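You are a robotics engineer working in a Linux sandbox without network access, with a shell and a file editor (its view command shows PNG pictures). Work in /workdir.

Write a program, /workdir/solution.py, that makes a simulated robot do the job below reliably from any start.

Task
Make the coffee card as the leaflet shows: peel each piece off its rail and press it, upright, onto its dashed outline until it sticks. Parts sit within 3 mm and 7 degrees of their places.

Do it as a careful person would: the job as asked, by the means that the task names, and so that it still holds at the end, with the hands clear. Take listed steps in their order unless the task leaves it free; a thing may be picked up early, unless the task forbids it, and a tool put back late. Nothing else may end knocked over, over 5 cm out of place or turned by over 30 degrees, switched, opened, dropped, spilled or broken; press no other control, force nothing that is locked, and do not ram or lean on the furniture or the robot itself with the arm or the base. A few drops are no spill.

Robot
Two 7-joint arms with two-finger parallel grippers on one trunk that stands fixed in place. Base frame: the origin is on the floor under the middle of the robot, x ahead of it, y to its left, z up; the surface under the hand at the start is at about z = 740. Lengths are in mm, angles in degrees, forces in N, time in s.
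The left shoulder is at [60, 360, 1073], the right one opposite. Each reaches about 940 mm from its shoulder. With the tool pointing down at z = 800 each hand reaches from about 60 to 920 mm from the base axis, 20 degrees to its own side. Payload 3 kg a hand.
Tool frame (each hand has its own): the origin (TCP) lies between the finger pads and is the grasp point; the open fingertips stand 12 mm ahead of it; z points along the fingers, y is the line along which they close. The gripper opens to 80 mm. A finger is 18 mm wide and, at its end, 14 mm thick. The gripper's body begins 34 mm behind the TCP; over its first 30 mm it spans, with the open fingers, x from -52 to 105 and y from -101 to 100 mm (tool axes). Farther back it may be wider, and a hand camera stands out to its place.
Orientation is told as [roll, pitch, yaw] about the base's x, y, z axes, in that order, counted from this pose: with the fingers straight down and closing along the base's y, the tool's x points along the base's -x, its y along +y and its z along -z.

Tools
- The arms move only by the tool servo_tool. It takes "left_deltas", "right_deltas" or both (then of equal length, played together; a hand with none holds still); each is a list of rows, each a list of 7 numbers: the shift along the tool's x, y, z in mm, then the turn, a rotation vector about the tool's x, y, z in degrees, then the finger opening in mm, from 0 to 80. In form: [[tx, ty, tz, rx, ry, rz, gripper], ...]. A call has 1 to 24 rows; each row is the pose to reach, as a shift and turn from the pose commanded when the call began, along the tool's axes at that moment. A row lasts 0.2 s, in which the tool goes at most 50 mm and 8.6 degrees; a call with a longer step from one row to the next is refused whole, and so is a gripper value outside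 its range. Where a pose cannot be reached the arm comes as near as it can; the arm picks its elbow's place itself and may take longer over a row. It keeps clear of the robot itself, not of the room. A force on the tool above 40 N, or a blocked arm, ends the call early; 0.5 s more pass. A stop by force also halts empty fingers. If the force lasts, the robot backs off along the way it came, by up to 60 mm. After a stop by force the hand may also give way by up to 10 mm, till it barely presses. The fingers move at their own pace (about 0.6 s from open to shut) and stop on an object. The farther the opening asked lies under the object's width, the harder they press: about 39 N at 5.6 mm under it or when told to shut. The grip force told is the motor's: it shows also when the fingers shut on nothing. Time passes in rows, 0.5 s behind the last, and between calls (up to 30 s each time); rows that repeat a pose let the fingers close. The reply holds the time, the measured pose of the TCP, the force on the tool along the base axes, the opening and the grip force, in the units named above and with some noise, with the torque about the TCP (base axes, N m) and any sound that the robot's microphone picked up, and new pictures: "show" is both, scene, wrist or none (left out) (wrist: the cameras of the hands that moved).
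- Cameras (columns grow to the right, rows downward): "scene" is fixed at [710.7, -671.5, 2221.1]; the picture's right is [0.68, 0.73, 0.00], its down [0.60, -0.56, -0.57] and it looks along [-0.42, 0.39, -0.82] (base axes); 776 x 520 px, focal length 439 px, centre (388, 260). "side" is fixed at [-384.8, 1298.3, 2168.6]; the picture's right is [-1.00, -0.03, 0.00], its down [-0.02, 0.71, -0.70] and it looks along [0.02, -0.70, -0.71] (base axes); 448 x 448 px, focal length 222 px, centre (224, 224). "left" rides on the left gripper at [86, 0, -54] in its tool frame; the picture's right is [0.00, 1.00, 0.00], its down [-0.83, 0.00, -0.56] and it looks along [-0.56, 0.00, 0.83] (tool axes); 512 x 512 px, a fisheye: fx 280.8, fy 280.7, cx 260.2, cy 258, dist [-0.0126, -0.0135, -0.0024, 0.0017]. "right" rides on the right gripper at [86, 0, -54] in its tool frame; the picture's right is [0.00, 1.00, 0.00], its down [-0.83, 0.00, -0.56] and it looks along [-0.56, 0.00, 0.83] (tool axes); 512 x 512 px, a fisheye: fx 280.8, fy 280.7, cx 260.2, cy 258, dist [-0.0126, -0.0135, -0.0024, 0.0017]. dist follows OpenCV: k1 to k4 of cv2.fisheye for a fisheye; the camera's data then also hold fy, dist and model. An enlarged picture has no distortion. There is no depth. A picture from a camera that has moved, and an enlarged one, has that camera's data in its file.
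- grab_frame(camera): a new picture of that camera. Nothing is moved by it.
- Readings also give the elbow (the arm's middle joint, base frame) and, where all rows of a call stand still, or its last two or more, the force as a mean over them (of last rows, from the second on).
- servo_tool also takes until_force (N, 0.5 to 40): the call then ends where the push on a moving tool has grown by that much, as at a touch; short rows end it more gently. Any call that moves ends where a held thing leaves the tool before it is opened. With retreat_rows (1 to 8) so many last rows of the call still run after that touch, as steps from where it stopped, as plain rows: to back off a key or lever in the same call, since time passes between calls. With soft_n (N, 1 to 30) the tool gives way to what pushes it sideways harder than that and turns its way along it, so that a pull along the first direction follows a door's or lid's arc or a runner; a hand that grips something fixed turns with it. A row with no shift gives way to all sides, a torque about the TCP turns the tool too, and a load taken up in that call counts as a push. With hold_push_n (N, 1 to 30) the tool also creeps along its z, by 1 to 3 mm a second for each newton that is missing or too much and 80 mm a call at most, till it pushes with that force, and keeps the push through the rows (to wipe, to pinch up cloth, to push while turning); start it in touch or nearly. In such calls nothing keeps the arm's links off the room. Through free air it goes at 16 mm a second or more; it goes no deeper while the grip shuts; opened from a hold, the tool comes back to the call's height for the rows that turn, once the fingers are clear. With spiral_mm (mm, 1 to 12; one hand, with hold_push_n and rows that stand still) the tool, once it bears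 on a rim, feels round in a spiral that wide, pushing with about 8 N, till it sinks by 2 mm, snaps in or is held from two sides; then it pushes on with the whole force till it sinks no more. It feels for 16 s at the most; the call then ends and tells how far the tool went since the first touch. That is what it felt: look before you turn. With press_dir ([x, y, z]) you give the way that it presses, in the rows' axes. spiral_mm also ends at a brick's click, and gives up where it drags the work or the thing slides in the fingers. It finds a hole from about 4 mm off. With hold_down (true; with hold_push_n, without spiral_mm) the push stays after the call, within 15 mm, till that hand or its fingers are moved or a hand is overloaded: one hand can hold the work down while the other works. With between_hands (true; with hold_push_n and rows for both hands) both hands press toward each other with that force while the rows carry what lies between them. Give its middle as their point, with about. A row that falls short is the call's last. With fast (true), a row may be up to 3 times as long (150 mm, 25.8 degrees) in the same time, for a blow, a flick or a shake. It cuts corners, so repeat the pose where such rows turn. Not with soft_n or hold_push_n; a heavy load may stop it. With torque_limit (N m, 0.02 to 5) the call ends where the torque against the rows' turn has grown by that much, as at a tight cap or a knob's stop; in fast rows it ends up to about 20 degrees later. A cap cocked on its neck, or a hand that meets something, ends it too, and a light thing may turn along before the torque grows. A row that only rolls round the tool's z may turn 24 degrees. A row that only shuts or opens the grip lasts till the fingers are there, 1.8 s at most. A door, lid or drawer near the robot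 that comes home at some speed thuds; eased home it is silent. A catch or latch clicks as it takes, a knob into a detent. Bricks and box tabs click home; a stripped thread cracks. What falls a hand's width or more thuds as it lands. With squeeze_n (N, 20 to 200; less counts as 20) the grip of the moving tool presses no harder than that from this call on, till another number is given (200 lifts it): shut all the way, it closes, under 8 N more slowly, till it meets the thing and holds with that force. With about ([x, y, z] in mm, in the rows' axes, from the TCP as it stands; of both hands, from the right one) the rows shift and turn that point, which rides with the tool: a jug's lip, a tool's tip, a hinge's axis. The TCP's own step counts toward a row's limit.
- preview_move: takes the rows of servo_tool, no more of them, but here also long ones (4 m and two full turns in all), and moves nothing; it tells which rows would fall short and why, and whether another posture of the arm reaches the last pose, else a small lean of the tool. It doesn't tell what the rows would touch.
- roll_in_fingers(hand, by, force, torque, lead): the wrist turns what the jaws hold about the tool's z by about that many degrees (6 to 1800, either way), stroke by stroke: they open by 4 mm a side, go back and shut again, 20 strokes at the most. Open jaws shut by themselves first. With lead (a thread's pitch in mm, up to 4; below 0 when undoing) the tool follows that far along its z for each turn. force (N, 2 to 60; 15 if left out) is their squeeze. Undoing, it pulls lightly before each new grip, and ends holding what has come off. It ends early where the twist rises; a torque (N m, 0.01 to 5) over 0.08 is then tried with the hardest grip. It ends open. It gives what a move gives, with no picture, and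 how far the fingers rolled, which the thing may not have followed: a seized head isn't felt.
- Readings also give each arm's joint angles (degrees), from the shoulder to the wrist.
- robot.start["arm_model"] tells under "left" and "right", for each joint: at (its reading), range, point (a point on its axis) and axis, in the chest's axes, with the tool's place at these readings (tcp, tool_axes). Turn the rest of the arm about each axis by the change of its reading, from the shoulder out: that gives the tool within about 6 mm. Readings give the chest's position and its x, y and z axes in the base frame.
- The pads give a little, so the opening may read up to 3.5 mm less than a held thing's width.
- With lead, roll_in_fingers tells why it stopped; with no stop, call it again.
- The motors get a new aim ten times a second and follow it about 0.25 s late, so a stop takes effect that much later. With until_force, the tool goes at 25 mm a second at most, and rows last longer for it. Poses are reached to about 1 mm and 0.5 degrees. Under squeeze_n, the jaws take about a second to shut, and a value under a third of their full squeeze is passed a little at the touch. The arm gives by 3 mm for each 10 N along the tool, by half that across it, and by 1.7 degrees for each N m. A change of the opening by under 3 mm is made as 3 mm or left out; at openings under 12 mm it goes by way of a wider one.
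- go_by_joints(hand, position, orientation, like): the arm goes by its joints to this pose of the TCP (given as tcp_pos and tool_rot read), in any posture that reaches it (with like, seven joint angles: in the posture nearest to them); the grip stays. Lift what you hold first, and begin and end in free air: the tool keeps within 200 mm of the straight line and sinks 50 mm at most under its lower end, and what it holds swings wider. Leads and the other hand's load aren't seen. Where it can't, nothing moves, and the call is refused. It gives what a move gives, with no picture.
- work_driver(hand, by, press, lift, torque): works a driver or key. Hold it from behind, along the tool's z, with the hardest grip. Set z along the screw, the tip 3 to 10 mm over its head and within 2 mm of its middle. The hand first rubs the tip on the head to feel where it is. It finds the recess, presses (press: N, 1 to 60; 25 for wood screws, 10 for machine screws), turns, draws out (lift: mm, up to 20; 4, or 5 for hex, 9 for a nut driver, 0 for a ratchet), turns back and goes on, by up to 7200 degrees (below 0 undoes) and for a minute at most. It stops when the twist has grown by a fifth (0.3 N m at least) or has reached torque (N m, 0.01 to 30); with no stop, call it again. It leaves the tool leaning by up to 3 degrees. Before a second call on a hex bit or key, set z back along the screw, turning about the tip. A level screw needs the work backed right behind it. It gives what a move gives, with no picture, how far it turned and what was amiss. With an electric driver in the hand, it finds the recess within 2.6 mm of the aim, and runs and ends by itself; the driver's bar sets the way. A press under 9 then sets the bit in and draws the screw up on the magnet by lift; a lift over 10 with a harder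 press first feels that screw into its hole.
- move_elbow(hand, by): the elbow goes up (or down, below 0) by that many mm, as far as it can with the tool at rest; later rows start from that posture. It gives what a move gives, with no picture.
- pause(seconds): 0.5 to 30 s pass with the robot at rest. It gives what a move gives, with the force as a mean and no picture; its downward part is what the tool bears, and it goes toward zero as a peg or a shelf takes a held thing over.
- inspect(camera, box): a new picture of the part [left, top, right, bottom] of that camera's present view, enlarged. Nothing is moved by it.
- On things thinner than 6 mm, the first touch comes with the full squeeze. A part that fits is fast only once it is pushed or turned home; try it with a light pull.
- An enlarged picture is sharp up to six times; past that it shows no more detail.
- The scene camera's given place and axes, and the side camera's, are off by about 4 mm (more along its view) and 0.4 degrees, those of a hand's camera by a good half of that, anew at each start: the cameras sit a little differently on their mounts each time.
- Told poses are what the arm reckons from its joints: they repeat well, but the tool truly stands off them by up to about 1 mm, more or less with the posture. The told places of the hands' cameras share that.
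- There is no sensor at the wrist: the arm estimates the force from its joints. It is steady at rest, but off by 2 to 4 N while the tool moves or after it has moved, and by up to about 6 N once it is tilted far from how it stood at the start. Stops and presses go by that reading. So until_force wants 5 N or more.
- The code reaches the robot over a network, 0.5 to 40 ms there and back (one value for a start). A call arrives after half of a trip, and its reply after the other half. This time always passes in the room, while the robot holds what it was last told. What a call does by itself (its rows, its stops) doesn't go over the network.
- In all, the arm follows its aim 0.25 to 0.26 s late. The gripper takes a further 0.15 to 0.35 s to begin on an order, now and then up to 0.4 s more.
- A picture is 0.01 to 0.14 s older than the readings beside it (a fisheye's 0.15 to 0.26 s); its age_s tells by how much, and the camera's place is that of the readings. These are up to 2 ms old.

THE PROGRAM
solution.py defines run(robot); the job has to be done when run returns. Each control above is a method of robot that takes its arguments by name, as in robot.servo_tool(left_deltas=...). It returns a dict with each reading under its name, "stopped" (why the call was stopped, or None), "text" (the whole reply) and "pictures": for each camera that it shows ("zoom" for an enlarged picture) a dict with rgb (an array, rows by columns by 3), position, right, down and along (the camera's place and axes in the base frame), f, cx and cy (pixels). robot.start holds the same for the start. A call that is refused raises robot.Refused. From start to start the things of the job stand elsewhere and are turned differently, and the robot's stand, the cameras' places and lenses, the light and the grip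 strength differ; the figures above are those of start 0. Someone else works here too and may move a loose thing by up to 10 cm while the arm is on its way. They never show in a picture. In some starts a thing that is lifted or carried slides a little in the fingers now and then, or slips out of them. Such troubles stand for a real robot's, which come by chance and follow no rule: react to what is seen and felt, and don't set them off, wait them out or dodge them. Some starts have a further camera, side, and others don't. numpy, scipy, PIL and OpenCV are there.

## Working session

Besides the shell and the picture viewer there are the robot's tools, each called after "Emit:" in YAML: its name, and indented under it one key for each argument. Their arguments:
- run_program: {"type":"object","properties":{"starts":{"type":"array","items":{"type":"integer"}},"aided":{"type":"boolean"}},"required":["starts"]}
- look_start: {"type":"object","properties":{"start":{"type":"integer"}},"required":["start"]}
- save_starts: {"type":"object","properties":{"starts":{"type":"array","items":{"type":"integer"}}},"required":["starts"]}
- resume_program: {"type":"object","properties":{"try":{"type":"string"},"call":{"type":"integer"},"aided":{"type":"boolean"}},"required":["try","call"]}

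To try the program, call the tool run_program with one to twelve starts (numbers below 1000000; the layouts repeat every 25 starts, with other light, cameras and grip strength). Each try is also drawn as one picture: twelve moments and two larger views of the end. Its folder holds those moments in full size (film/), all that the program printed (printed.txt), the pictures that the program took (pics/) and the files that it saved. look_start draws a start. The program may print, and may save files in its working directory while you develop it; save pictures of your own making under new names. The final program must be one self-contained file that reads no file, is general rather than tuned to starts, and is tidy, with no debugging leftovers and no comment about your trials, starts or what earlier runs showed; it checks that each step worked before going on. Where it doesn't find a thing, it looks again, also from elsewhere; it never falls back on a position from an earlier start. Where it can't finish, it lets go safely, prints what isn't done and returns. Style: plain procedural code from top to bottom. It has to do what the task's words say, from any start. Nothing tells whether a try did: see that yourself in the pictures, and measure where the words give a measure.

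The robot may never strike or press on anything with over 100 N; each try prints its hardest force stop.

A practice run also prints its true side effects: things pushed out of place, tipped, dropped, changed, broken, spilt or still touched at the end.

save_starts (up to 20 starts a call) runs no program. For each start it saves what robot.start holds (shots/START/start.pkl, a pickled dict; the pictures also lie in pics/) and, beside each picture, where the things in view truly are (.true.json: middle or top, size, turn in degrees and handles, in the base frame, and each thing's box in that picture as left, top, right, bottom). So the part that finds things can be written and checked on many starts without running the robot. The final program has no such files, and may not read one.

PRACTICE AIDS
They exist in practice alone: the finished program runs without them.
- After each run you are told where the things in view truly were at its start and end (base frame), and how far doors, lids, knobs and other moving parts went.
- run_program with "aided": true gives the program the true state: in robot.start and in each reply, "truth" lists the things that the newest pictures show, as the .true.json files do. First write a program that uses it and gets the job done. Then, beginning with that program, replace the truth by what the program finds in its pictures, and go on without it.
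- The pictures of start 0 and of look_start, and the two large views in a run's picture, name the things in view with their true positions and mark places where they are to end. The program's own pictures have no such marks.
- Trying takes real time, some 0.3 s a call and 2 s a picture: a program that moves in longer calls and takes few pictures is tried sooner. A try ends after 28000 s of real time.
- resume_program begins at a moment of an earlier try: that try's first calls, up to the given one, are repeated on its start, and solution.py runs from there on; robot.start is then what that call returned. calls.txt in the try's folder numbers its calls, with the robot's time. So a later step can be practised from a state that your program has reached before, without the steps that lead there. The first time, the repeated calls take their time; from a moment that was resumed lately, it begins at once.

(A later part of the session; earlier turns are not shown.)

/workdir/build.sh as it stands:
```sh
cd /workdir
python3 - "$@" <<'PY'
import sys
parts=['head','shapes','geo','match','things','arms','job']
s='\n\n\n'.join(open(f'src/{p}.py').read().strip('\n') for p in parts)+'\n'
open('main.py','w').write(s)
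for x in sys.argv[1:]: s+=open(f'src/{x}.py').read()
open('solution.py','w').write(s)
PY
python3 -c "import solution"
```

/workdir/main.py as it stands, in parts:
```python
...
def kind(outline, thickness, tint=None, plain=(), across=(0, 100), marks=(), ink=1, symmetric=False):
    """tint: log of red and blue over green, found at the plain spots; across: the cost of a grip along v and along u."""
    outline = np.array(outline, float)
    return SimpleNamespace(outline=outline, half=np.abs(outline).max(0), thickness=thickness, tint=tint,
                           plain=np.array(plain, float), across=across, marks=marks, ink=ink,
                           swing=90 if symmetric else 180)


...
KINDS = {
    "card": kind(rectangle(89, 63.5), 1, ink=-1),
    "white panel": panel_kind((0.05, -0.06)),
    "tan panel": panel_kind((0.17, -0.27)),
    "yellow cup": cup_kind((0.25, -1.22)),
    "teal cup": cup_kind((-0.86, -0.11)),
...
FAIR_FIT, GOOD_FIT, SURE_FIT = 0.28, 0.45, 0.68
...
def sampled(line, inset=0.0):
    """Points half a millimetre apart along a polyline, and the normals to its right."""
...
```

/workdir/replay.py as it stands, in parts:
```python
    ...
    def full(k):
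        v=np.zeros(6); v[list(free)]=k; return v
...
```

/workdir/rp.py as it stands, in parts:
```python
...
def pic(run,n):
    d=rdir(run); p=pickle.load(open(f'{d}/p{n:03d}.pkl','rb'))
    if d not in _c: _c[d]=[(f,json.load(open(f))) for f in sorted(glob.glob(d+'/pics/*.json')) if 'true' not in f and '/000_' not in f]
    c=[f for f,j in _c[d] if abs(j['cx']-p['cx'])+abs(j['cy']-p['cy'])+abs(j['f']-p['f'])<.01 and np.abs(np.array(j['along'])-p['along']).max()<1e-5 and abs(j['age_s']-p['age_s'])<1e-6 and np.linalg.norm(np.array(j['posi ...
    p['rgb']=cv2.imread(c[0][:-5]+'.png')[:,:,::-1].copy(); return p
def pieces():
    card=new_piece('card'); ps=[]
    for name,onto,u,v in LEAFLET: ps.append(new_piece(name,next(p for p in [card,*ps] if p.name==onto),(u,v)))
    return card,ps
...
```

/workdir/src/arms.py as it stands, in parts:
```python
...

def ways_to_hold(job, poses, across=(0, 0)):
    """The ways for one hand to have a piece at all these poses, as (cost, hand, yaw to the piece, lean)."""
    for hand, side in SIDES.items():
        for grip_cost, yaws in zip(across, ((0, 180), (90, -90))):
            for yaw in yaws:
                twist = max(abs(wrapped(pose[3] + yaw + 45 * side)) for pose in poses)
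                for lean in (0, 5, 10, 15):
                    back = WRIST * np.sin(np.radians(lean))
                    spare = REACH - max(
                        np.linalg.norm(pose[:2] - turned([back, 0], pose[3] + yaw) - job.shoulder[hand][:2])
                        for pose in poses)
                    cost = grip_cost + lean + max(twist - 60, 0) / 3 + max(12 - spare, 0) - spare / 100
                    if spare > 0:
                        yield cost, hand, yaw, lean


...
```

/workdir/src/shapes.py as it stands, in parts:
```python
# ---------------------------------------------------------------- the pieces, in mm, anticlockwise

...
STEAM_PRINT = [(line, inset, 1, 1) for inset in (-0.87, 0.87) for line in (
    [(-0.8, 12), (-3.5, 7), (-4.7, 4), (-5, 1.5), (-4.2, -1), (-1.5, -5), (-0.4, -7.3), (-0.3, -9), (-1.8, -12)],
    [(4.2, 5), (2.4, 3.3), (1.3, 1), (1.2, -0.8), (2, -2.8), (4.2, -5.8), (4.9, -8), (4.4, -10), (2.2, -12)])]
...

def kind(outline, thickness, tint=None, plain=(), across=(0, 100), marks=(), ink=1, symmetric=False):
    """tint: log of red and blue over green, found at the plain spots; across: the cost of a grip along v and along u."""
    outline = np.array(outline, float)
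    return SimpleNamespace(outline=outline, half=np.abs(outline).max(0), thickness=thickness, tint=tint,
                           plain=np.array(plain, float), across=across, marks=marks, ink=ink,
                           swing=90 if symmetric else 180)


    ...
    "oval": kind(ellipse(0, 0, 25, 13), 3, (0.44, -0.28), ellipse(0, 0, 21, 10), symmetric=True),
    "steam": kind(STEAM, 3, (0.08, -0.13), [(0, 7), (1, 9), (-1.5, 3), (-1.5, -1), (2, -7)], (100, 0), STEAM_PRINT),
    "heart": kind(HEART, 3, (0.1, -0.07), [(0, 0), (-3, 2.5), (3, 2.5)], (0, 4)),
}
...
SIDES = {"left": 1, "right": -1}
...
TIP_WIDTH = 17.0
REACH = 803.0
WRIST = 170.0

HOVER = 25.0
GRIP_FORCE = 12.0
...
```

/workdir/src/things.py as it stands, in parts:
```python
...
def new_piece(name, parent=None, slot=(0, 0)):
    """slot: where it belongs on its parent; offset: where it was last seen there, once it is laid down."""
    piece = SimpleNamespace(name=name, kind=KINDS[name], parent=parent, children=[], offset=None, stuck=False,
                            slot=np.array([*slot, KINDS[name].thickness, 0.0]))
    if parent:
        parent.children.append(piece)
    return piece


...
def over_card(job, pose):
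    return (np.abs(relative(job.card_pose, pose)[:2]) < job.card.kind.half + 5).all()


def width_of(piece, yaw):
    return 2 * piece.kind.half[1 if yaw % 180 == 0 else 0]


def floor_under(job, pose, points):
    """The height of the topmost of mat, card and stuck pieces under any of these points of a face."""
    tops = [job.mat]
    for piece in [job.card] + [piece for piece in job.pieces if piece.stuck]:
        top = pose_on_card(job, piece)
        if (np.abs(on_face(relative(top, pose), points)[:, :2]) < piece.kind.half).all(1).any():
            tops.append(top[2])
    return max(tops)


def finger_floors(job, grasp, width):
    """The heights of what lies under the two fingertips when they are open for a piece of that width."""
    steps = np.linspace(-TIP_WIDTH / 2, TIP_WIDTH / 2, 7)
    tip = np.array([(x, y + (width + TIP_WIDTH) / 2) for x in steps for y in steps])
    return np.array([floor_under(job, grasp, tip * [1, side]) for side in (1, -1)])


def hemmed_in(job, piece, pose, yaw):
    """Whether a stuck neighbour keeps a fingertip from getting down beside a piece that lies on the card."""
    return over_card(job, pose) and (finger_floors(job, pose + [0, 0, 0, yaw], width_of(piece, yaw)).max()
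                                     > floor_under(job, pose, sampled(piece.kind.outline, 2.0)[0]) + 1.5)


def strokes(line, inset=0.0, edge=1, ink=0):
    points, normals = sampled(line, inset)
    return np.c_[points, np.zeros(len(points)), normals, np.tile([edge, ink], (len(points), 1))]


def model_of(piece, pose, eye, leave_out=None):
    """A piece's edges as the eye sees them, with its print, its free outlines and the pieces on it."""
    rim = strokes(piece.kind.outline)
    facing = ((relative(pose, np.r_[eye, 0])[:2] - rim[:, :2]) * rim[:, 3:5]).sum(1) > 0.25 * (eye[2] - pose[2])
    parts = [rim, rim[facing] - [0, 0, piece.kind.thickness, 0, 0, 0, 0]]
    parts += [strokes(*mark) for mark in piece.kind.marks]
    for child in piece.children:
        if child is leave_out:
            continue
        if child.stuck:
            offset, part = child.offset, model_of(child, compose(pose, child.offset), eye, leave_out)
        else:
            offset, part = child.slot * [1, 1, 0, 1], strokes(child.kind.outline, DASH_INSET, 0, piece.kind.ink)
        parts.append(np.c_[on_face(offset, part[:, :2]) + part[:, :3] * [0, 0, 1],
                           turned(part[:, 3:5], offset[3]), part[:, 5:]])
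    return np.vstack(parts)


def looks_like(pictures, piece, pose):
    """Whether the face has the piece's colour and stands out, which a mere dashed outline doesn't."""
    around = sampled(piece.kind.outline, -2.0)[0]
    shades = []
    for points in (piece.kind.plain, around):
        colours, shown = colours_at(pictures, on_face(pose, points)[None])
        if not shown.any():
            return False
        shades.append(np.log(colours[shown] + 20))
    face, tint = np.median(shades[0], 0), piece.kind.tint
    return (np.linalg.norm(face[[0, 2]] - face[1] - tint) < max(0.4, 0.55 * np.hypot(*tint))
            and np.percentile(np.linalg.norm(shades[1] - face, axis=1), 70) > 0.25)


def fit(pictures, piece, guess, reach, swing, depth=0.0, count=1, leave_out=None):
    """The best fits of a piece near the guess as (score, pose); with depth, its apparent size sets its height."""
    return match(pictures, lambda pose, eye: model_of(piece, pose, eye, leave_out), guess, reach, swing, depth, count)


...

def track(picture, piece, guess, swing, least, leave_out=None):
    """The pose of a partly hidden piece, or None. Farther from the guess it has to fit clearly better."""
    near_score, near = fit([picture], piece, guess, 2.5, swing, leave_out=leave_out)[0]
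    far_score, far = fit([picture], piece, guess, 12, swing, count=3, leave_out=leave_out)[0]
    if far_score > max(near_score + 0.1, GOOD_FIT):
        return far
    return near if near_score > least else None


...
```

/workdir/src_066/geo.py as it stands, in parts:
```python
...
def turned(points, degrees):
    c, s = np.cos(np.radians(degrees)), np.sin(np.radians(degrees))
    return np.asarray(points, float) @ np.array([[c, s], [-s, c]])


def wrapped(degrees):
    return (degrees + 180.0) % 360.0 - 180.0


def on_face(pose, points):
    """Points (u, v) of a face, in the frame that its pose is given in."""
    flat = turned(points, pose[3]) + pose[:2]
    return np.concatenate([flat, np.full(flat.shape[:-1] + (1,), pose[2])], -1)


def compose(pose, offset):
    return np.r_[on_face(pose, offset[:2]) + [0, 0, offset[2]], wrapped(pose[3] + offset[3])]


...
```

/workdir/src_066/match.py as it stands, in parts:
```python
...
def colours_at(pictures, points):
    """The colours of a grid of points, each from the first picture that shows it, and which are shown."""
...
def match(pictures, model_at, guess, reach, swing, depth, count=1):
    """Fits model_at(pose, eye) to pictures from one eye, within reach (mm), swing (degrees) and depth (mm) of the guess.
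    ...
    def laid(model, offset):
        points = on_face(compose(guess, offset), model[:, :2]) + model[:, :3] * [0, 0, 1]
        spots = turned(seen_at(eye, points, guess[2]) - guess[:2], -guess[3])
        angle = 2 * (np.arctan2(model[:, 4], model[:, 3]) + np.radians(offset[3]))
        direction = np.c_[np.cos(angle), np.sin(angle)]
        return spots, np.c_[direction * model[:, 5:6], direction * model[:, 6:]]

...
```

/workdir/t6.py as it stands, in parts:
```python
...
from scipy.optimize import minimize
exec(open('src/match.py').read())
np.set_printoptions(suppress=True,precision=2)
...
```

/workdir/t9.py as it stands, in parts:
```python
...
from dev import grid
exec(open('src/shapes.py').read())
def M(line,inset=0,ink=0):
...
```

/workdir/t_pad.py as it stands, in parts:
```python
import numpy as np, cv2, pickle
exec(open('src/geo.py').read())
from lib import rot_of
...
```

```bash
cd /workdir && cat src/devtail.py src/blowtail.py src/droptail.py src/setup.py src/exp3.py; cat rp.py t26.py; ls runs | tail -20
```

```text
# ======================= development only
import time as _time
_log = []
_J = [None]
def L(*a):
    t = _J[0].reading.get('clock', 0) if _J[0] else 0
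    _log.append('%6.1f ' % t + ' '.join(str(np.round(x, 2).tolist()) if isinstance(x, (np.ndarray, float, np.floating)) else str(x) for x in a))
    open('log.txt', 'a').write(_log[-1] + '\n')
_npic = [0]; _goal = [None]
_match = match
_last = [None]
def match(pictures, model_at, guess, reach, swing, depth, count=1):
    t = _time.process_time(); r = _match(pictures, model_at, guess, reach, swing, depth, count)
    _last[0] = ([round(float(f[0]), 2) for f in r], r[0][1], 'dz', r[0][1][2] - guess[2], 'guess', guess, 't %.1f' % (_time.process_time() - t))
    return r
_fit = fit
def fit(pictures, piece, *a, **k):
    r = _fit(pictures, piece, *a, **k)
    L('    fit', piece.name, 'pic', _npic[0], *_last[0])
    return r
_ll = looks_like
def looks_like(pictures, piece, pose):
    r = _ll(pictures, piece, pose)
    if not r and len(pictures) == 1: L('    colour rejected', piece.name)
    return r
_fh = find_held
def find_held(job, picture, piece, hand, held):
    r = _fh(job, picture, piece, hand, held)
    L('    held', piece.name, 'pic', _npic[0], 'shift', r - held, 'now', r)
    if not close_to(r, held, 2.5, 5): _ev('SLID(%.1f,%.1f,%.0f)' % tuple(relative(held, r)[[0, 1, 3]]))
    if r is held: _ev('HELD?')
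    return r
_take = take_picture
def take_picture(job, hand, points=None):
    p = _take(job, hand, points); _npic[0] += 1
    import pickle
    pickle.dump({k: v for k, v in p.items() if k != 'rgb'}, open('p%03d.pkl' % _npic[0], 'wb'))
    return p
_play = play
def play(job, hand, rows, **o):
    _J[0] = job
    ok = _play(job, hand, rows, **o); r = job.reading
    L('        ', hand[0], len(rows), np.round(hand_pose(job, hand), 1), 'err', np.round(hand_pose(job, hand) - _goal[0], 1) if _goal[0] is not None else '', 'F', r[hand + '_ft_force'], 'gap', r[hand + '_finger_gap'], r[hand + '_grip_force'], (r['stopped'] or '').replace('the force on the tool changed by as much as was asked', 'TOUCH').split('; the commanded')[0][:160], ('SOUND ' + str(r['sound'])) if r.get('sound') else '')
    return ok
_move = move
def move(job, hand, pose, step=40.0, rest=1, **o):
    _goal[0] = pose; return _move(job, hand, pose, step, rest, **o)
_sum = []
def _wrap(name, show):
    f = globals()[name]
    def g(*a, **k):
        _J[0] = a[0]; L(' ', name, '...'); r = f(*a, **k); L(' ', name, '=>', *show(a, r)); return r
    globals()[name] = g
def _ev(s):
    _sum.append(s); open('sum.txt', 'w').write(' '.join(_sum) + '\n'); return s
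_wrap('calibrate', lambda a, r: (r, _last[0][0], a[0].mount_error[a[1]]))
_wrap('survey', lambda a, r: (r, _ev('S' if r else 'S!'), a[0].board, {k: len(v) for k, v in a[0].loose.items()}))
_wrap('choose', lambda a, r: (_ev('\n' + a[1].name + ' ' + (('%s/%d/%d' % (r[1][0], r[2], r[3])) if r else 'NONE')),))
_wrap('pick_up', lambda a, r: (r, 'mat', a[0].mat, _ev('PICKFAIL') if r is None else ''))
_wrap('line_up', lambda a, r: (r, _ev('LINEFAIL') if r is None else ''))
_wrap('slide', lambda a, r: (r, _ev('SLIDE')))
_wrap('lay_down', lambda a, r: (r, _ev('LAYFAIL') if not r else ''))
_wrap('check_place', lambda a, r: (r, _ev('UNSEEN' if not r else '%.1f,%.1f,%.1f' % tuple((a[1].offset - a[1].slot)[[0, 1, 3]]))))
_wrap('press', lambda a, r: (r, _ev('P' if r else 'PRESSFAIL')))
_st = {}
_rp = release_pose
def release_pose(job, piece, held, hand):
    r = _rp(job, piece, held, hand); _st['goal'] = r; _st['slot'] = pose_on_card(job, piece); return r
_ld = lay_down
def lay_down(job, piece, held, hand, width):
    r = _ld(job, piece, held, hand, width); _st['tips'] = hand_pose(job, hand) if r else None; return r
_cp = check_place
def check_place(job, piece, hand):
    r = _cp(job, piece, hand)
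    if r and _st.get('tips') is not None:
        g, t = _st['goal'], _st.pop('tips'); s1, s2, p = _st['slot'], compose(pose_on_card(job, piece.parent), piece.slot), pose_on_card(job, piece)
        T = lambda d: np.round(turned(d[:2], -g[3]) * [-1, 1], 2)
        L('  ERR', piece.name.replace(' ', '_'), hand, round(g[3]), job.lean[hand], 'arm', *T(t - g), 'held', *T(p - compose(t, relative(g, s1))), 'parent', *T(s1 - s2), 'total', *T(p - s2), 'turn', wrapped(p[3] - s2[3]), 'dz', t[2] - g[2])
    return r
_run = run
def run(robot):
    t = _time.time()
    try:
        _run(robot)
        if 'after' in globals(): after(_J[0])
    finally:
        L('END real', _time.time() - t)
        print(' '.join(x.strip() for x in _sum if 'FAIL' in x or 'UNSEEN' in x or 'NONE' in x or x[0] in 'SH'))


def offsets(job, hand='left', which=None):
    out = {}
    for i, p in enumerate(job.pieces):
        if not p.stuck or (which and i not in which): continue
        keep = p.offset
        ways = [w for w in ways_to_hold(job, [pose_on_card(job, p)], (0,)) if w[1:3] == (hand, 0)]
        lean = min(ways, default=[15])[-1]
        job.opening[hand] = 80; travel(job, hand, at_height(pose_on_card(job, p) - [10, 0, 0, 0], job.mat + 38), lean)
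        if _cp(job, p, hand): out[i] = p.offset.copy()
        else: p.offset = keep
    return out


def blow(job, speed=50., hand='left'):
    overlook(job, hand); board = job.board
    k = SIDES[hand]; end = compose(board, np.array([-330. * k, 0, 0, 0])); g = np.array([end[0], end[1] + 110 * k, job.mat - 7.5, -90. * k])
    lean = min([w for w in ways_to_hold(job, [g], (0,)) if w[1:3] == (hand, 0)], default=[15])[-1]
    job.opening[hand] = 0; travel(job, hand, raised(g, 50), lean); move(job, hand, g, step=12., rest=2)
    move(job, hand, g + [0, -135 * k, 0, 0], step=speed + 18, rest=2, fast=True)
    L('BLOW', hand_pose(job, hand) - g, job.reading['stopped'])
    job.aim[hand] = tool(job, hand); move(job, hand, hand_pose(job, hand) + [0, 15 * k, 0, 0], step=10.); lift_clear(job, hand); move_to_height(job, hand, job.mat + 80)
    job.opening[hand] = 80; old = job.board.copy(); survey(job, hand)
    return job.board - old


def after(job, which=None):
    if not any(p.stuck for p in job.pieces): return
    a = offsets(job, which=which); moved = blow(job); b = offsets(job, which=which)
    print('board', np.round(moved[:2]), 'slips', ' '.join('%d:%.1f' % (i, np.linalg.norm((a[i] - b[i])[:2])) if i in a and i in b else '%d:?' % i for i, p in enumerate(job.pieces) if p.stuck and (not which or i in which)))


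_dropped = set(); _lu = line_up; _rng = []
DROPS = range(13)
def line_up(job, piece, held, hand, width):
    i = [p is piece for p in job.pieces].index(True)
    if not _rng: _rng.append(np.random.default_rng(int(abs(job.mount_error['left']).sum() * 1e6)))
    if i in _dropped or i not in DROPS: return _lu(job, piece, held, hand, width)
    _dropped.add(i); rng = _rng[0]
    here, goal = hand_pose(job, hand), raised(release_pose(job, piece, held, hand), HOVER)
    if piece.parent is job.card and rng.random() < 0.7: goal[:2] += job.card_pose[:2] - pose_on_card(job, piece)[:2]
    d = goal - here; d[3] = wrapped(d[3]); length = np.linalg.norm(d[:2])
    back = 0 if rng.random() < 0.2 else rng.uniform(0, min(length, 170))
    at = goal - d * back / length + np.r_[rng.uniform(-4, 4, 2), 0, rng.uniform(-1, 1) * (2 if i < 2 else 8)]
    travel(job, hand, at, job.lean[hand], step=25.0)
    _ev('DROP(%.0f,%.0f)' % tuple(relative(job.card_pose, at)[:2]))
    set_fingers(job, hand, width + 3)
    return None


def setup(robot, stuck, start=None):
    start = start or robot.start
    card = new_piece("card"); pieces = []
    for name, onto, u, v in LEAFLET:
        pieces.append(new_piece(name, next(piece for piece in [card, *pieces] if piece.name == onto), (u, v)))
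    for p in (pieces[:stuck] if isinstance(stuck, int) else [pieces[i] for i in stuck]): p.stuck = True; p.offset = p.slot.copy()
    shoulder = {h: np.array([60., 360. * s, 1073.]) for h, s in SIDES.items()}
    job = SimpleNamespace(robot=robot, reading=start, shoulder=shoulder, card=card, pieces=pieces, card_pose=None,
                          loose={}, mat=751., board=np.array([700., 80, 751, -90]), parked=set(),
                          opening=dict.fromkeys(SIDES, 80.0), lean=dict.fromkeys(SIDES, 0.0), roll=dict.fromkeys(SIDES, 0.0), mount={}, mount_error={})
    job.aim = {hand: tool(job, hand) for hand in SIDES}; _J[0] = job; job.mat_felt = dict.fromkeys(SIDES, job.mat)
    for hand in SIDES:
        park(job, hand); set_fingers(job, hand, 80); set_fingers(job, hand, 80); calibrate(job, hand)
    survey(job, 'left')
    return job




def run(robot):
    job = setup(robot, 1)
    print(add_piece(job, job.pieces[1]), ' '.join(_sum))
    after(job)
import glob,pickle,json,cv2,numpy as np
from main import *
from dev import sheet
np.set_printoptions(suppress=True,precision=2,linewidth=170)
def rdir(run): return sorted(glob.glob(f'runs/{run}*'), key=len)[0]
_c={}
def pic(run,n):
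    d=rdir(run); p=pickle.load(open(f'{d}/p{n:03d}.pkl','rb'))
    if d not in _c: _c[d]=[(f,json.load(open(f))) for f in sorted(glob.glob(d+'/pics/*.json')) if 'true' not in f and '/000_' not in f]
    c=[f for f,j in _c[d] if abs(j['cx']-p['cx'])+abs(j['cy']-p['cy'])+abs(j['f']-p['f'])<.01 and np.abs(np.array(j['along'])-p['along']).max()<1e-5 and abs(j['age_s']-p['age_s'])<1e-6 and np.linalg.norm(np.array(j['position'])-p['position'])<12]
    p['rgb']=cv2.imread(c[0][:-5]+'.png')[:,:,::-1].copy(); return p
def pieces():
    card=new_piece('card'); ps=[]
    for name,onto,u,v in LEAFLET: ps.append(new_piece(name,next(p for p in [card,*ps] if p.name==onto),(u,v)))
    return card,ps
def overlay(p,piece,pose,half,s,leave_out=None):
    pose=np.array(pose,float); v,sh=top_view([p],pose,(int(half[0]*s),int(half[1]*s)),s); v=v.clip(0,255).astype('uint8')
    m=model_of(piece,pose,p['position'],leave_out)
    P=on_face(pose,m[:,:2])+m[:,:3]*[0,0,1]; q=turned(seen_at(p['position'],P,pose[2])-pose[:2],-pose[3])*s+[int(half[0]*s),int(half[1]*s)]
    for a,k in list(zip(q,m[:,6]))[::2]: cv2.circle(v,(int(round(a[0])),int(round(a[1]))),0,(0,255,255) if k==0 else (255,0,255),-1)
    return np.ascontiguousarray(v[::-1])
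from rp import *
import sys
ims=[]
for a in sys.argv[1:]:
    run,n=a.split(':'); p=pic(run,int(n)); ims.append(cv2.resize(p['rgb'],(480,480),interpolation=cv2.INTER_AREA))
while len(ims)%3: ims.append(ims[0]*0)
cv2.imwrite('my/a.png',np.vstack([np.hstack(ims[i:i+3]) for i in range(0,len(ims),3)])[:,:,::-1])
066_start28
066_start29
066_start30
066_start31
066_start32
067_start31
068_start27
068_start31
068_start33
068_start34
068_start35
068_start36
069_start36
070_start36
071_start36
072_start34
073_start34
073_start36
073_start37
073_start38
```

```bash
cd /workdir && python3 t26.py 073_start34:16 073_start36:44 073_start37:17 073_start38:17 && for s in 34 36 37 38; do echo == $s; cat runs/073_start$s/sum.txt; done
```

```text
== 34
S 
white panel l/0/0 DROP(-72,-35) S 
white panel l/0/0 PICKFAIL S 
white panel l/0/0 PICKFAIL S 
white panel r/180/0 PICKFAIL S 
white panel r/180/0 PICKFAIL S 
white panel r/180/0 PICKFAIL S 
white panel l/180/0 PICKFAIL S 
white panel l/180/0 PICKFAIL S 
white panel l/180/0 PICKFAIL S 
white panel r/0/0 PICKFAIL S
== 36
S 
white panel l/0/0 DROP(-1,-32) S 
white panel l/0/0 -0.8,-2.4,1.9 
white panel l/0/0 0.2,0.3,0.0 P -0.0,0.5,-0.0 
tan panel l/0/0 DROP(-155,-3) S 
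tan panel l/0/0 -0.5,0.2,0.0 P -0.6,0.1,0.1 
yellow cup r/180/0 DROP(151,-73) S 
yellow cup r/180/0 PICKFAIL S 
yellow cup r/90/0 PICKFAIL S 
yellow cup r/90/0 PICKFAIL S 
yellow cup r/180/0 PICKFAIL S 
yellow cup l/0/0 PICKFAIL S 
yellow cup r/90/0 PICKFAIL S 
yellow cup l/90/0 PICKFAIL S 
yellow cup l/0/0 PICKFAIL S 
yellow cup l/0/0 PICKFAIL S -0.0,0.5,-0.0 -0.6,-0.0,0.0 S -0.0,0.4,-0.1 -0.6,0.0,0.0
== 37
S 
white panel l/0/0 DROP(-150,-60) S 
white panel l/0/0 PICKFAIL S 
white panel l/0/0 PICKFAIL S 
white panel l/180/0 PICKFAIL S 
white panel l/180/0 PICKFAIL S 
white panel l/180/0 PICKFAIL S 
white panel r/180/15 PICKFAIL S 
white panel l/0/0 PICKFAIL S 
white panel r/180/15 PICKFAIL S 
white panel l/0/0 PICKFAIL S
== 38
S 
white panel l/0/0 DROP(-103,-46) S 
white panel l/0/0 PICKFAIL S 
white panel l/0/0 PICKFAIL S 
white panel r/180/0 PICKFAIL S 
white panel r/180/0 PICKFAIL S 
white panel r/180/0 PICKFAIL S 
white panel l/180/0 PICKFAIL S 
white panel l/180/0 PICKFAIL S 
white panel l/180/0 PICKFAIL S 
white panel r/0/0 PICKFAIL S
```

View /workdir/my/a.png

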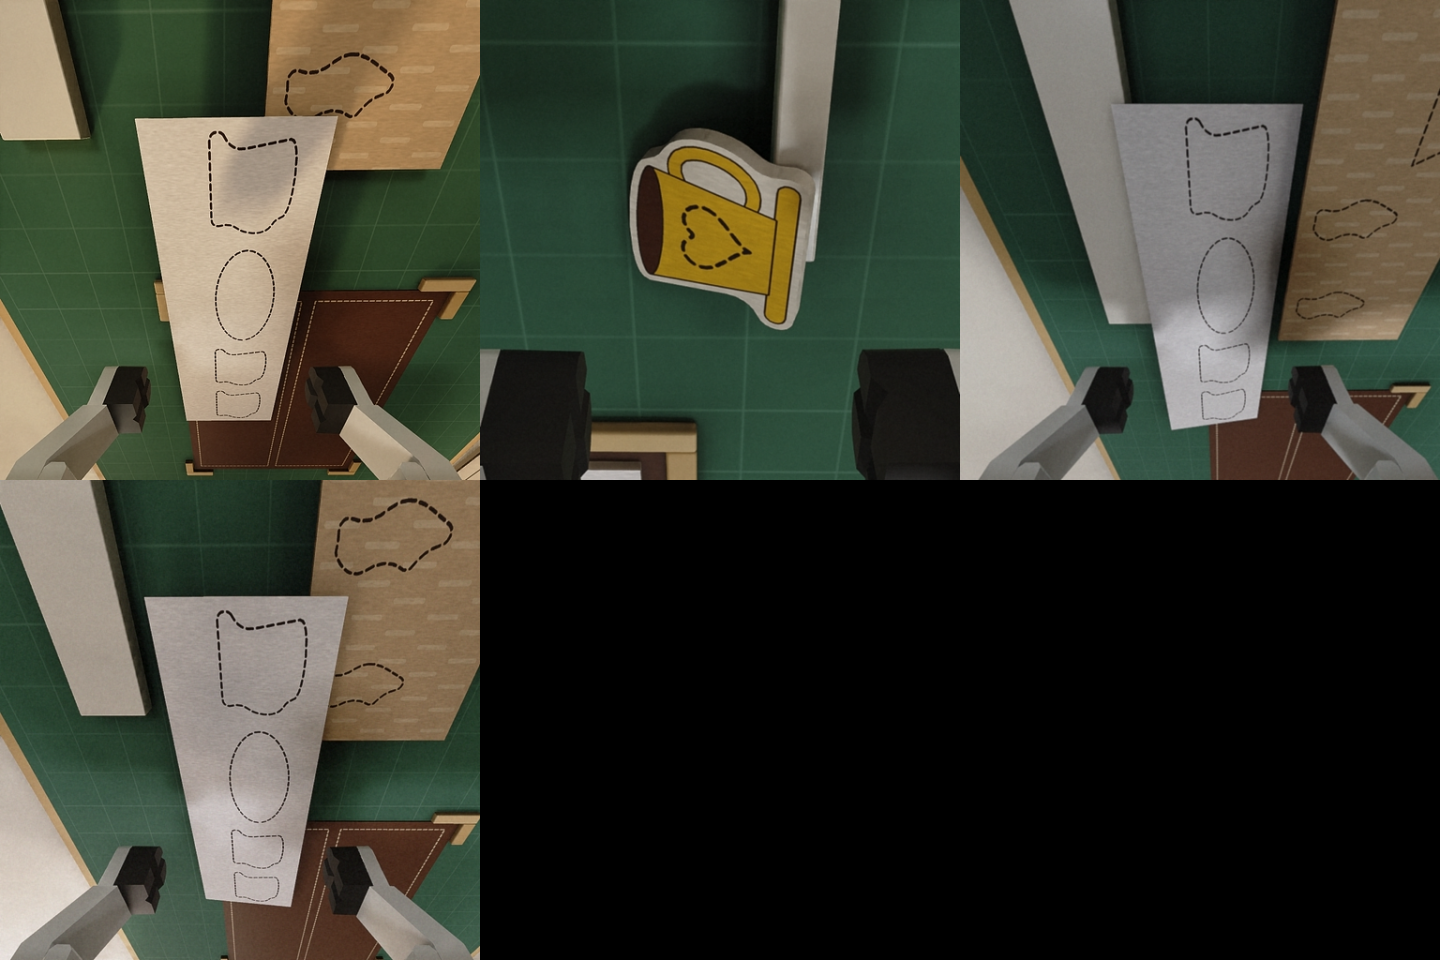

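```bash
cd /workdir && rm -rf src_073 && cp -r src src_073 && grep -h -A1 "pick_up \.\.\." runs/068_start{27,31,33,35}/log.txt runs/066_start{28,29,30,32}/log.txt | grep " fit " | python3 -c "
import sys,re,collections,numpy as np
d=collections.defaultdict(list)
for l in sys.stdin:
    m=re.search(r'fit (.*) pic \d+ \[([\d.]+)\].* dz (\S+) .* t (\S+)',l); d[m[1]].append([float(m[2]),float(m[3]),float(m[4])])
for k,v in d.items():
    v=np.array(v); print(k,len(v),'score',v[:,0].min(),np.median(v[:,0]),'dz',v[:,1].min(),v[:,1].max(),'t',v[:,2].mean().round(1))
"; for s in 34:16 36:44 37:17 38:17; do grep "pic ${s#*:} " runs/073_start${s%:*}/log.txt | head -2; done
```

```text
white panel 8 score 0.9 0.92 dz 2.74 3.56 t 2.0
tan panel 8 score 0.85 0.88 dz 2.68 3.42 t 2.1
yellow cup 8 score 0.9 0.92 dz 2.8 3.82 t 0.2
teal cup 8 score 0.87 0.9 dz 2.62 3.79 t 0.2
red cup 8 score 0.89 0.905 dz 2.61 3.5 t 0.2
banner 8 score 0.95 0.95 dz 2.91 3.62 t 0.3
oval 8 score 0.93 0.94 dz 2.51 3.17 t 0.2
steam 24 score 0.87 0.96 dz 2.54 3.85 t 0.2
heart 25 score 0.64 0.79 dz -3.59 4.91 t 0.1
  77.9     fit white panel pic 16 [0.43] [641.86, 180.34, 762.6, -89.52] dz 4.5 guess [640.6, 180.09, 758.1, -90.39] t 2.2
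 469.8     fit yellow cup pic 44 [0.37] [606.6, -139.41, 756.84, -91.9] dz -2.46 guess [605.92, -138.34, 759.3, -89.45] t 0.2
  87.5     fit white panel pic 17 [0.48] [669.64, 208.73, 755.06, -90.04] dz -3.04 guess [669.5, 204.87, 758.1, -90.12] t 2.2
  80.5     fit white panel pic 17 [0.42] [632.97, 163.63, 762.17, -90.3] dz 4.17 guess [633.18, 163.62, 758.0, -90.0] t 2.0
```

```bash
cd /workdir && python3 - <<'EOF'
import re
def sub(f,a,b,n=1):
    s=open(f).read(); assert s.count(a)>=1,(f,a); assert n==0 or s.count(a)==n,(f,a,s.count(a)); open(f,'w').write(s.replace(a,b))
sub('src/geo.py','''    """Points (u, v) of a face, in the frame that its pose is given in."""
    flat = turned(points, pose[3]) + pose[:2]
    return np.concatenate([flat, np.full(flat.shape[:-1] + (1,), pose[2])], -1)


def compose(pose, offset):
    return np.r_[on_face(pose, offset[:2]) + [0, 0, offset[2]], wrapped(pose[3] + offset[3])]
''','''    """Points (u, v) or (u, v, height) of a face, in the frame that its pose is given in."""
    points = np.asarray(points, float)
    heights = points[..., 2:].sum(-1, keepdims=True)
    return np.concatenate([turned(points[..., :2], pose[3]), heights], -1) + pose[:3]


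def tipped(points, slope):
    """Points of a face that rises by these angles toward u and toward v."""
    points = on_face(np.zeros(4), points)
    return Rotation.from_rotvec([slope[1], -slope[0], 0], degrees=True).apply(points)


def compose(pose, offset):
    return np.r_[on_face(pose, offset[:3]), wrapped(pose[3] + offset[3])]
''')
sub('src/match.py','points = on_face(compose(guess, offset), model[:, :2]) + model[:, :3] * [0, 0, 1]','points = on_face(compose(guess, offset), model[:, :3])')
sub('src/things.py','''        parts.append(np.c_[on_face(offset, part[:, :2]) + part[:, :3] * [0, 0, 1],
                           turned(part[:, 3:5], offset[3]), part[:, 5:]])
    return np.vstack(parts)
''','''        parts.append(np.c_[on_face(offset, part[:, :3]), turned(part[:, 3:5], offset[3]), part[:, 5:]])
    model = np.vstack(parts)
    return np.c_[tipped(model[:, :3], piece.slope), model[:, 3:]]
''')
sub('src/things.py','colours_at(pictures, on_face(pose, points)[None])','colours_at(pictures, on_face(pose, tipped(points, piece.slope))[None])')
sub('src/things.py','slot=np.array([*slot, KINDS[name].thickness, 0.0]))','slot=np.array([*slot, KINDS[name].thickness, 0.0]), slope=np.zeros(2))')
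EOF
sh build.sh && cat > t30.py <<'EOF'
from rp import *
import time,sys
card,ps=pieces()
for run,n,i,g in (('073_start36',44,2,[605.92,-138.34,759.3,-89.45]),('073_start34',16,0,[640.6,180.09,758.1,-90.39]),('073_start37',17,0,[669.5,204.87,758.1,-90.12])):
    p=pic(run,n); P=ps[i]; g=np.array(g)
    print(run)
    for dv in range(-6,7,2) if i else (-4,-2,0,2,4):
        row=[]
        for du in (range(-4,5,2) if i else (-6,-4,-2,0,2)):
            P.slope=np.degrees(np.array([du,dv])/P.kind.half)
            s,pose=fit([p],P,g,14,8,depth=6)[0]; row.append('%.2f/%.0f'%(s,pose[2]))
        print(dv,row,flush=True)
EOF
python3 t30.py
```

```text
073_start36
-6 ['0.40/762', '0.52/761', '0.77/760', '0.57/761', '0.39/763']
-4 ['0.42/758', '0.51/756', '0.59/757', '0.52/757', '0.43/756']
-2 ['0.42/756', '0.41/756', '0.42/753', '0.43/754', '0.41/754']
0 ['0.36/756', '0.37/755', '0.37/757', '0.38/754', '0.33/753']
2 ['0.31/758', '0.29/758', '0.30/759', '0.31/759', '0.30/760']
4 ['0.27/764', '0.25/765', '0.27/763', '0.26/763', '0.24/762']
6 ['0.22/765', '0.23/766', '0.25/763', '0.23/753', '0.22/767']
073_start34
-4 ['0.36/761', '0.37/761', '0.34/762', '0.36/764', '0.31/764']
-2 ['0.60/760', '0.64/760', '0.47/760', '0.38/763', '0.34/762']
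0 ['0.73/759', '0.82/759', '0.50/761', '0.43/763', '0.36/762']
2 ['0.58/759', '0.60/759', '0.44/759', '0.47/762', '0.40/762']
4 ['0.41/759', '0.39/760', '0.37/762', '0.44/761', '0.39/762']
073_start37
-4 ['0.40/763', '0.48/758', '0.65/758', '0.87/757', '0.62/758']
-2 ['0.37/762', '0.45/757', '0.60/757', '0.74/757', '0.59/757']
0 ['0.32/756', '0.36/758', '0.43/755', '0.48/755', '0.44/757']
2 ['0.29/756', '0.36/756', '0.36/759', '0.39/758', '0.37/758']
4 ['0.31/760', '0.33/756', '0.37/760', '0.42/759', '0.39/759']
```

```bash
cd /workdir && python3 - <<'EOF'
def sub(f,a,b,n=1):
    s=open(f).read(); assert s.count(a)>=1,(f,a); assert n==0 or s.count(a)==n,(f,a,s.count(a)); open(f,'w').write(s.replace(a,b))
sub('src/things.py','''def track(picture''','''def find_lying(picture, piece, guess):
    """The pose of a loose piece, or None. Where it leans on something and fits badly as level, its slope is set."""
    def fit_with(rises):
        piece.slope = np.degrees(rises / piece.kind.half)
        return fit([picture], piece, guess, 14, min(700 / piece.kind.half[0], 20), depth=6)[0]

    score, pose = fit_with(np.zeros(2))
    if score < SURE_FIT:
        search = minimize(lambda rises: -fit_with(rises)[0], np.zeros(2), method="Nelder-Mead",
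                          options=dict(initial_simplex=[(4, 0), (-2, 3.5), (-2, -3.5)], xatol=0.5, fatol=0.1))
        score, pose = fit_with(search.x * (-search.fun > score + 0.15))
    return pose if score > GOOD_FIT and looks_like([picture], piece, pose) else None


def track(picture''')
EOF
sh build.sh && cat > t30.py <<'EOF'
from rp import *
import time,sys,main
card,ps=pieces()
_f=main.fit; log=[]
def f(*a,**k):
    r=_f(*a,**k); log.append(round(r[0][0],2)); return r
main.fit=f
for run,n,i,g in (('073_start36',44,2,[605.92,-138.34,759.3,-89.45]),('073_start34',16,0,[640.6,180.09,758.1,-90.39]),('073_start37',17,0,[669.5,204.87,758.1,-90.12]),('073_start38',17,0,[633.18,163.62,758.0,-90.0])):
    p=pic(run,n); P=ps[i]; g=np.array(g); t=time.time(); log.clear()
    print(run,find_lying(p,P,g),P.slope,len(log),log[0],log[-1],round(time.time()-t),flush=True)
EOF
python3 t30.py; ls runs/073_start36 | grep -v pkl
```

```text
073_start36 [ 606.92 -140.65  759.79  -91.49] [  1.37 -21.74] 25 0.38 0.87 8
073_start34 [641.6  180.48 759.42 -89.72] [-3.22 -0.24] 25 0.43 0.93 62
073_start37 [669.96 208.87 757.6  -89.95] [-0.12 -8.43] 25 0.46 0.87 59
073_start38 [633.21 163.78 759.4  -89.85] [-2.85  5.54] 25 0.42 0.92 61
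calls.txt
film
film.png
log.txt
pics
printed.txt
solution.py
sum.txt
```

```bash
cd /workdir && python3 - <<'EOF'
def sub(f,a,b,n=1):
    s=open(f).read(); assert s.count(a)>=1,(f,a); assert n==0 or s.count(a)==n,(f,a,s.count(a)); open(f,'w').write(s.replace(a,b))
def between(f,a,b,new):
    s=open(f).read(); i=s.index(a); j=s.index(b,i); open(f,'w').write(s[:i]+new+s[j:])
f='src/shapes.py'
sub(f,'''def kind(outline, thickness, tint=None, plain=(), across=(0, 100), marks=(), ink=1, symmetric=False):
    """tint: log of red and blue over green, found at the plain spots; across: the cost of a grip along v and along u."""''','''def kind(outline, thickness, tint=None, plain=(), yaws=(0, 90), marks=(), ink=1, symmetric=False):
    """tint: log of red and blue over green, found at the plain spots; yaws: the turns to grip it at, the best first."""''')
sub(f,'across=across','yaws=yaws')
sub(f,'(100, 0), STEAM_PRINT','(90, 0), STEAM_PRINT')
sub(f,'(3, 2.5)], (0, 4))','(3, 2.5)], (0, 90, 45, 135))')
sub(f,'HOVER = 25.0','ATTEMPTS = 16\nHOVER = 25.0')
f='src/things.py'
between(f,'def width_of','def floor_under','')
between(f,'def hemmed_in','def strokes','''def hemmed_in(job, piece, pose, grip):
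    """Whether a stuck neighbour keeps a fingertip from getting down beside a piece that lies on the card."""
    return over_card(job, pose) and (finger_floors(job, compose(pose, grip.grasp), grip.width).max()
                                     > floor_under(job, pose, sampled(piece.kind.outline, 2.0)[0]) + 1.5)


def grips_on(piece):
    """The ways to pinch a piece: the fingertips' pose on it, its width there and a cost that favours its middle."""
    for rank, yaw in enumerate(piece.kind.yaws):
        x, y = turned(sampled(piece.kind.outline)[0], -yaw).T
        for end in (0, -1, 1):
            shift = end * max(x.max() - 34, 6)
            span = y[np.abs(x - shift) < TIP_WIDTH / 2]
            spot = turned([shift, (span.max() + span.min()) / 2], yaw)
            for turn in (yaw, yaw - 180):
                yield SimpleNamespace(name=(yaw, end), grasp=np.r_[spot, 0, turn], width=np.ptp(span),
                                      cost=100 * rank + 400 * abs(end))


''')
f='src/arms.py'
between(f,'def ways_to_hold','# ------------------------------','''def ways_to_reach(job, poses):
    """The ways for one hand to take all these poses, as (cost, hand, lean)."""
    for hand, side in SIDES.items():
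        twist = max(abs(wrapped(pose[3] + 45 * side)) for pose in poses)
        for lean in (0, 5, 10, 15):
            back = WRIST * np.sin(np.radians(lean))
            spare = REACH - max(np.linalg.norm(pose[:2] - turned([back, 0], pose[3]) - job.shoulder[hand][:2])
                                for pose in poses)
            if spare > 0:
                yield lean + max(twist - 60, 0) / 3 + max(12 - spare, 0) - spare / 100, hand, lean


''')
EOF
grep -h "^heart" runs/06[68]*/sum.txt runs/06[0-5]*/sum.txt | awk '{print $2}' | sort | uniq -c;  grep -h "^steam" runs/06[68]*/sum.txt runs/06[0-5]*/sum.txt | awk '{print $2}' | sort | uniq -c
```

```text
      1 l/0/0
      1 l/90/15
     37 r/180/0
      1 r/180/10
      1 r/180/5
      1 r/90/10
      1 r/90/5
     13 l/90/0
      1 l/90/10
      1 l/90/15
     25 r/90/0
      1 r/90/10
      1 r/90/5
```

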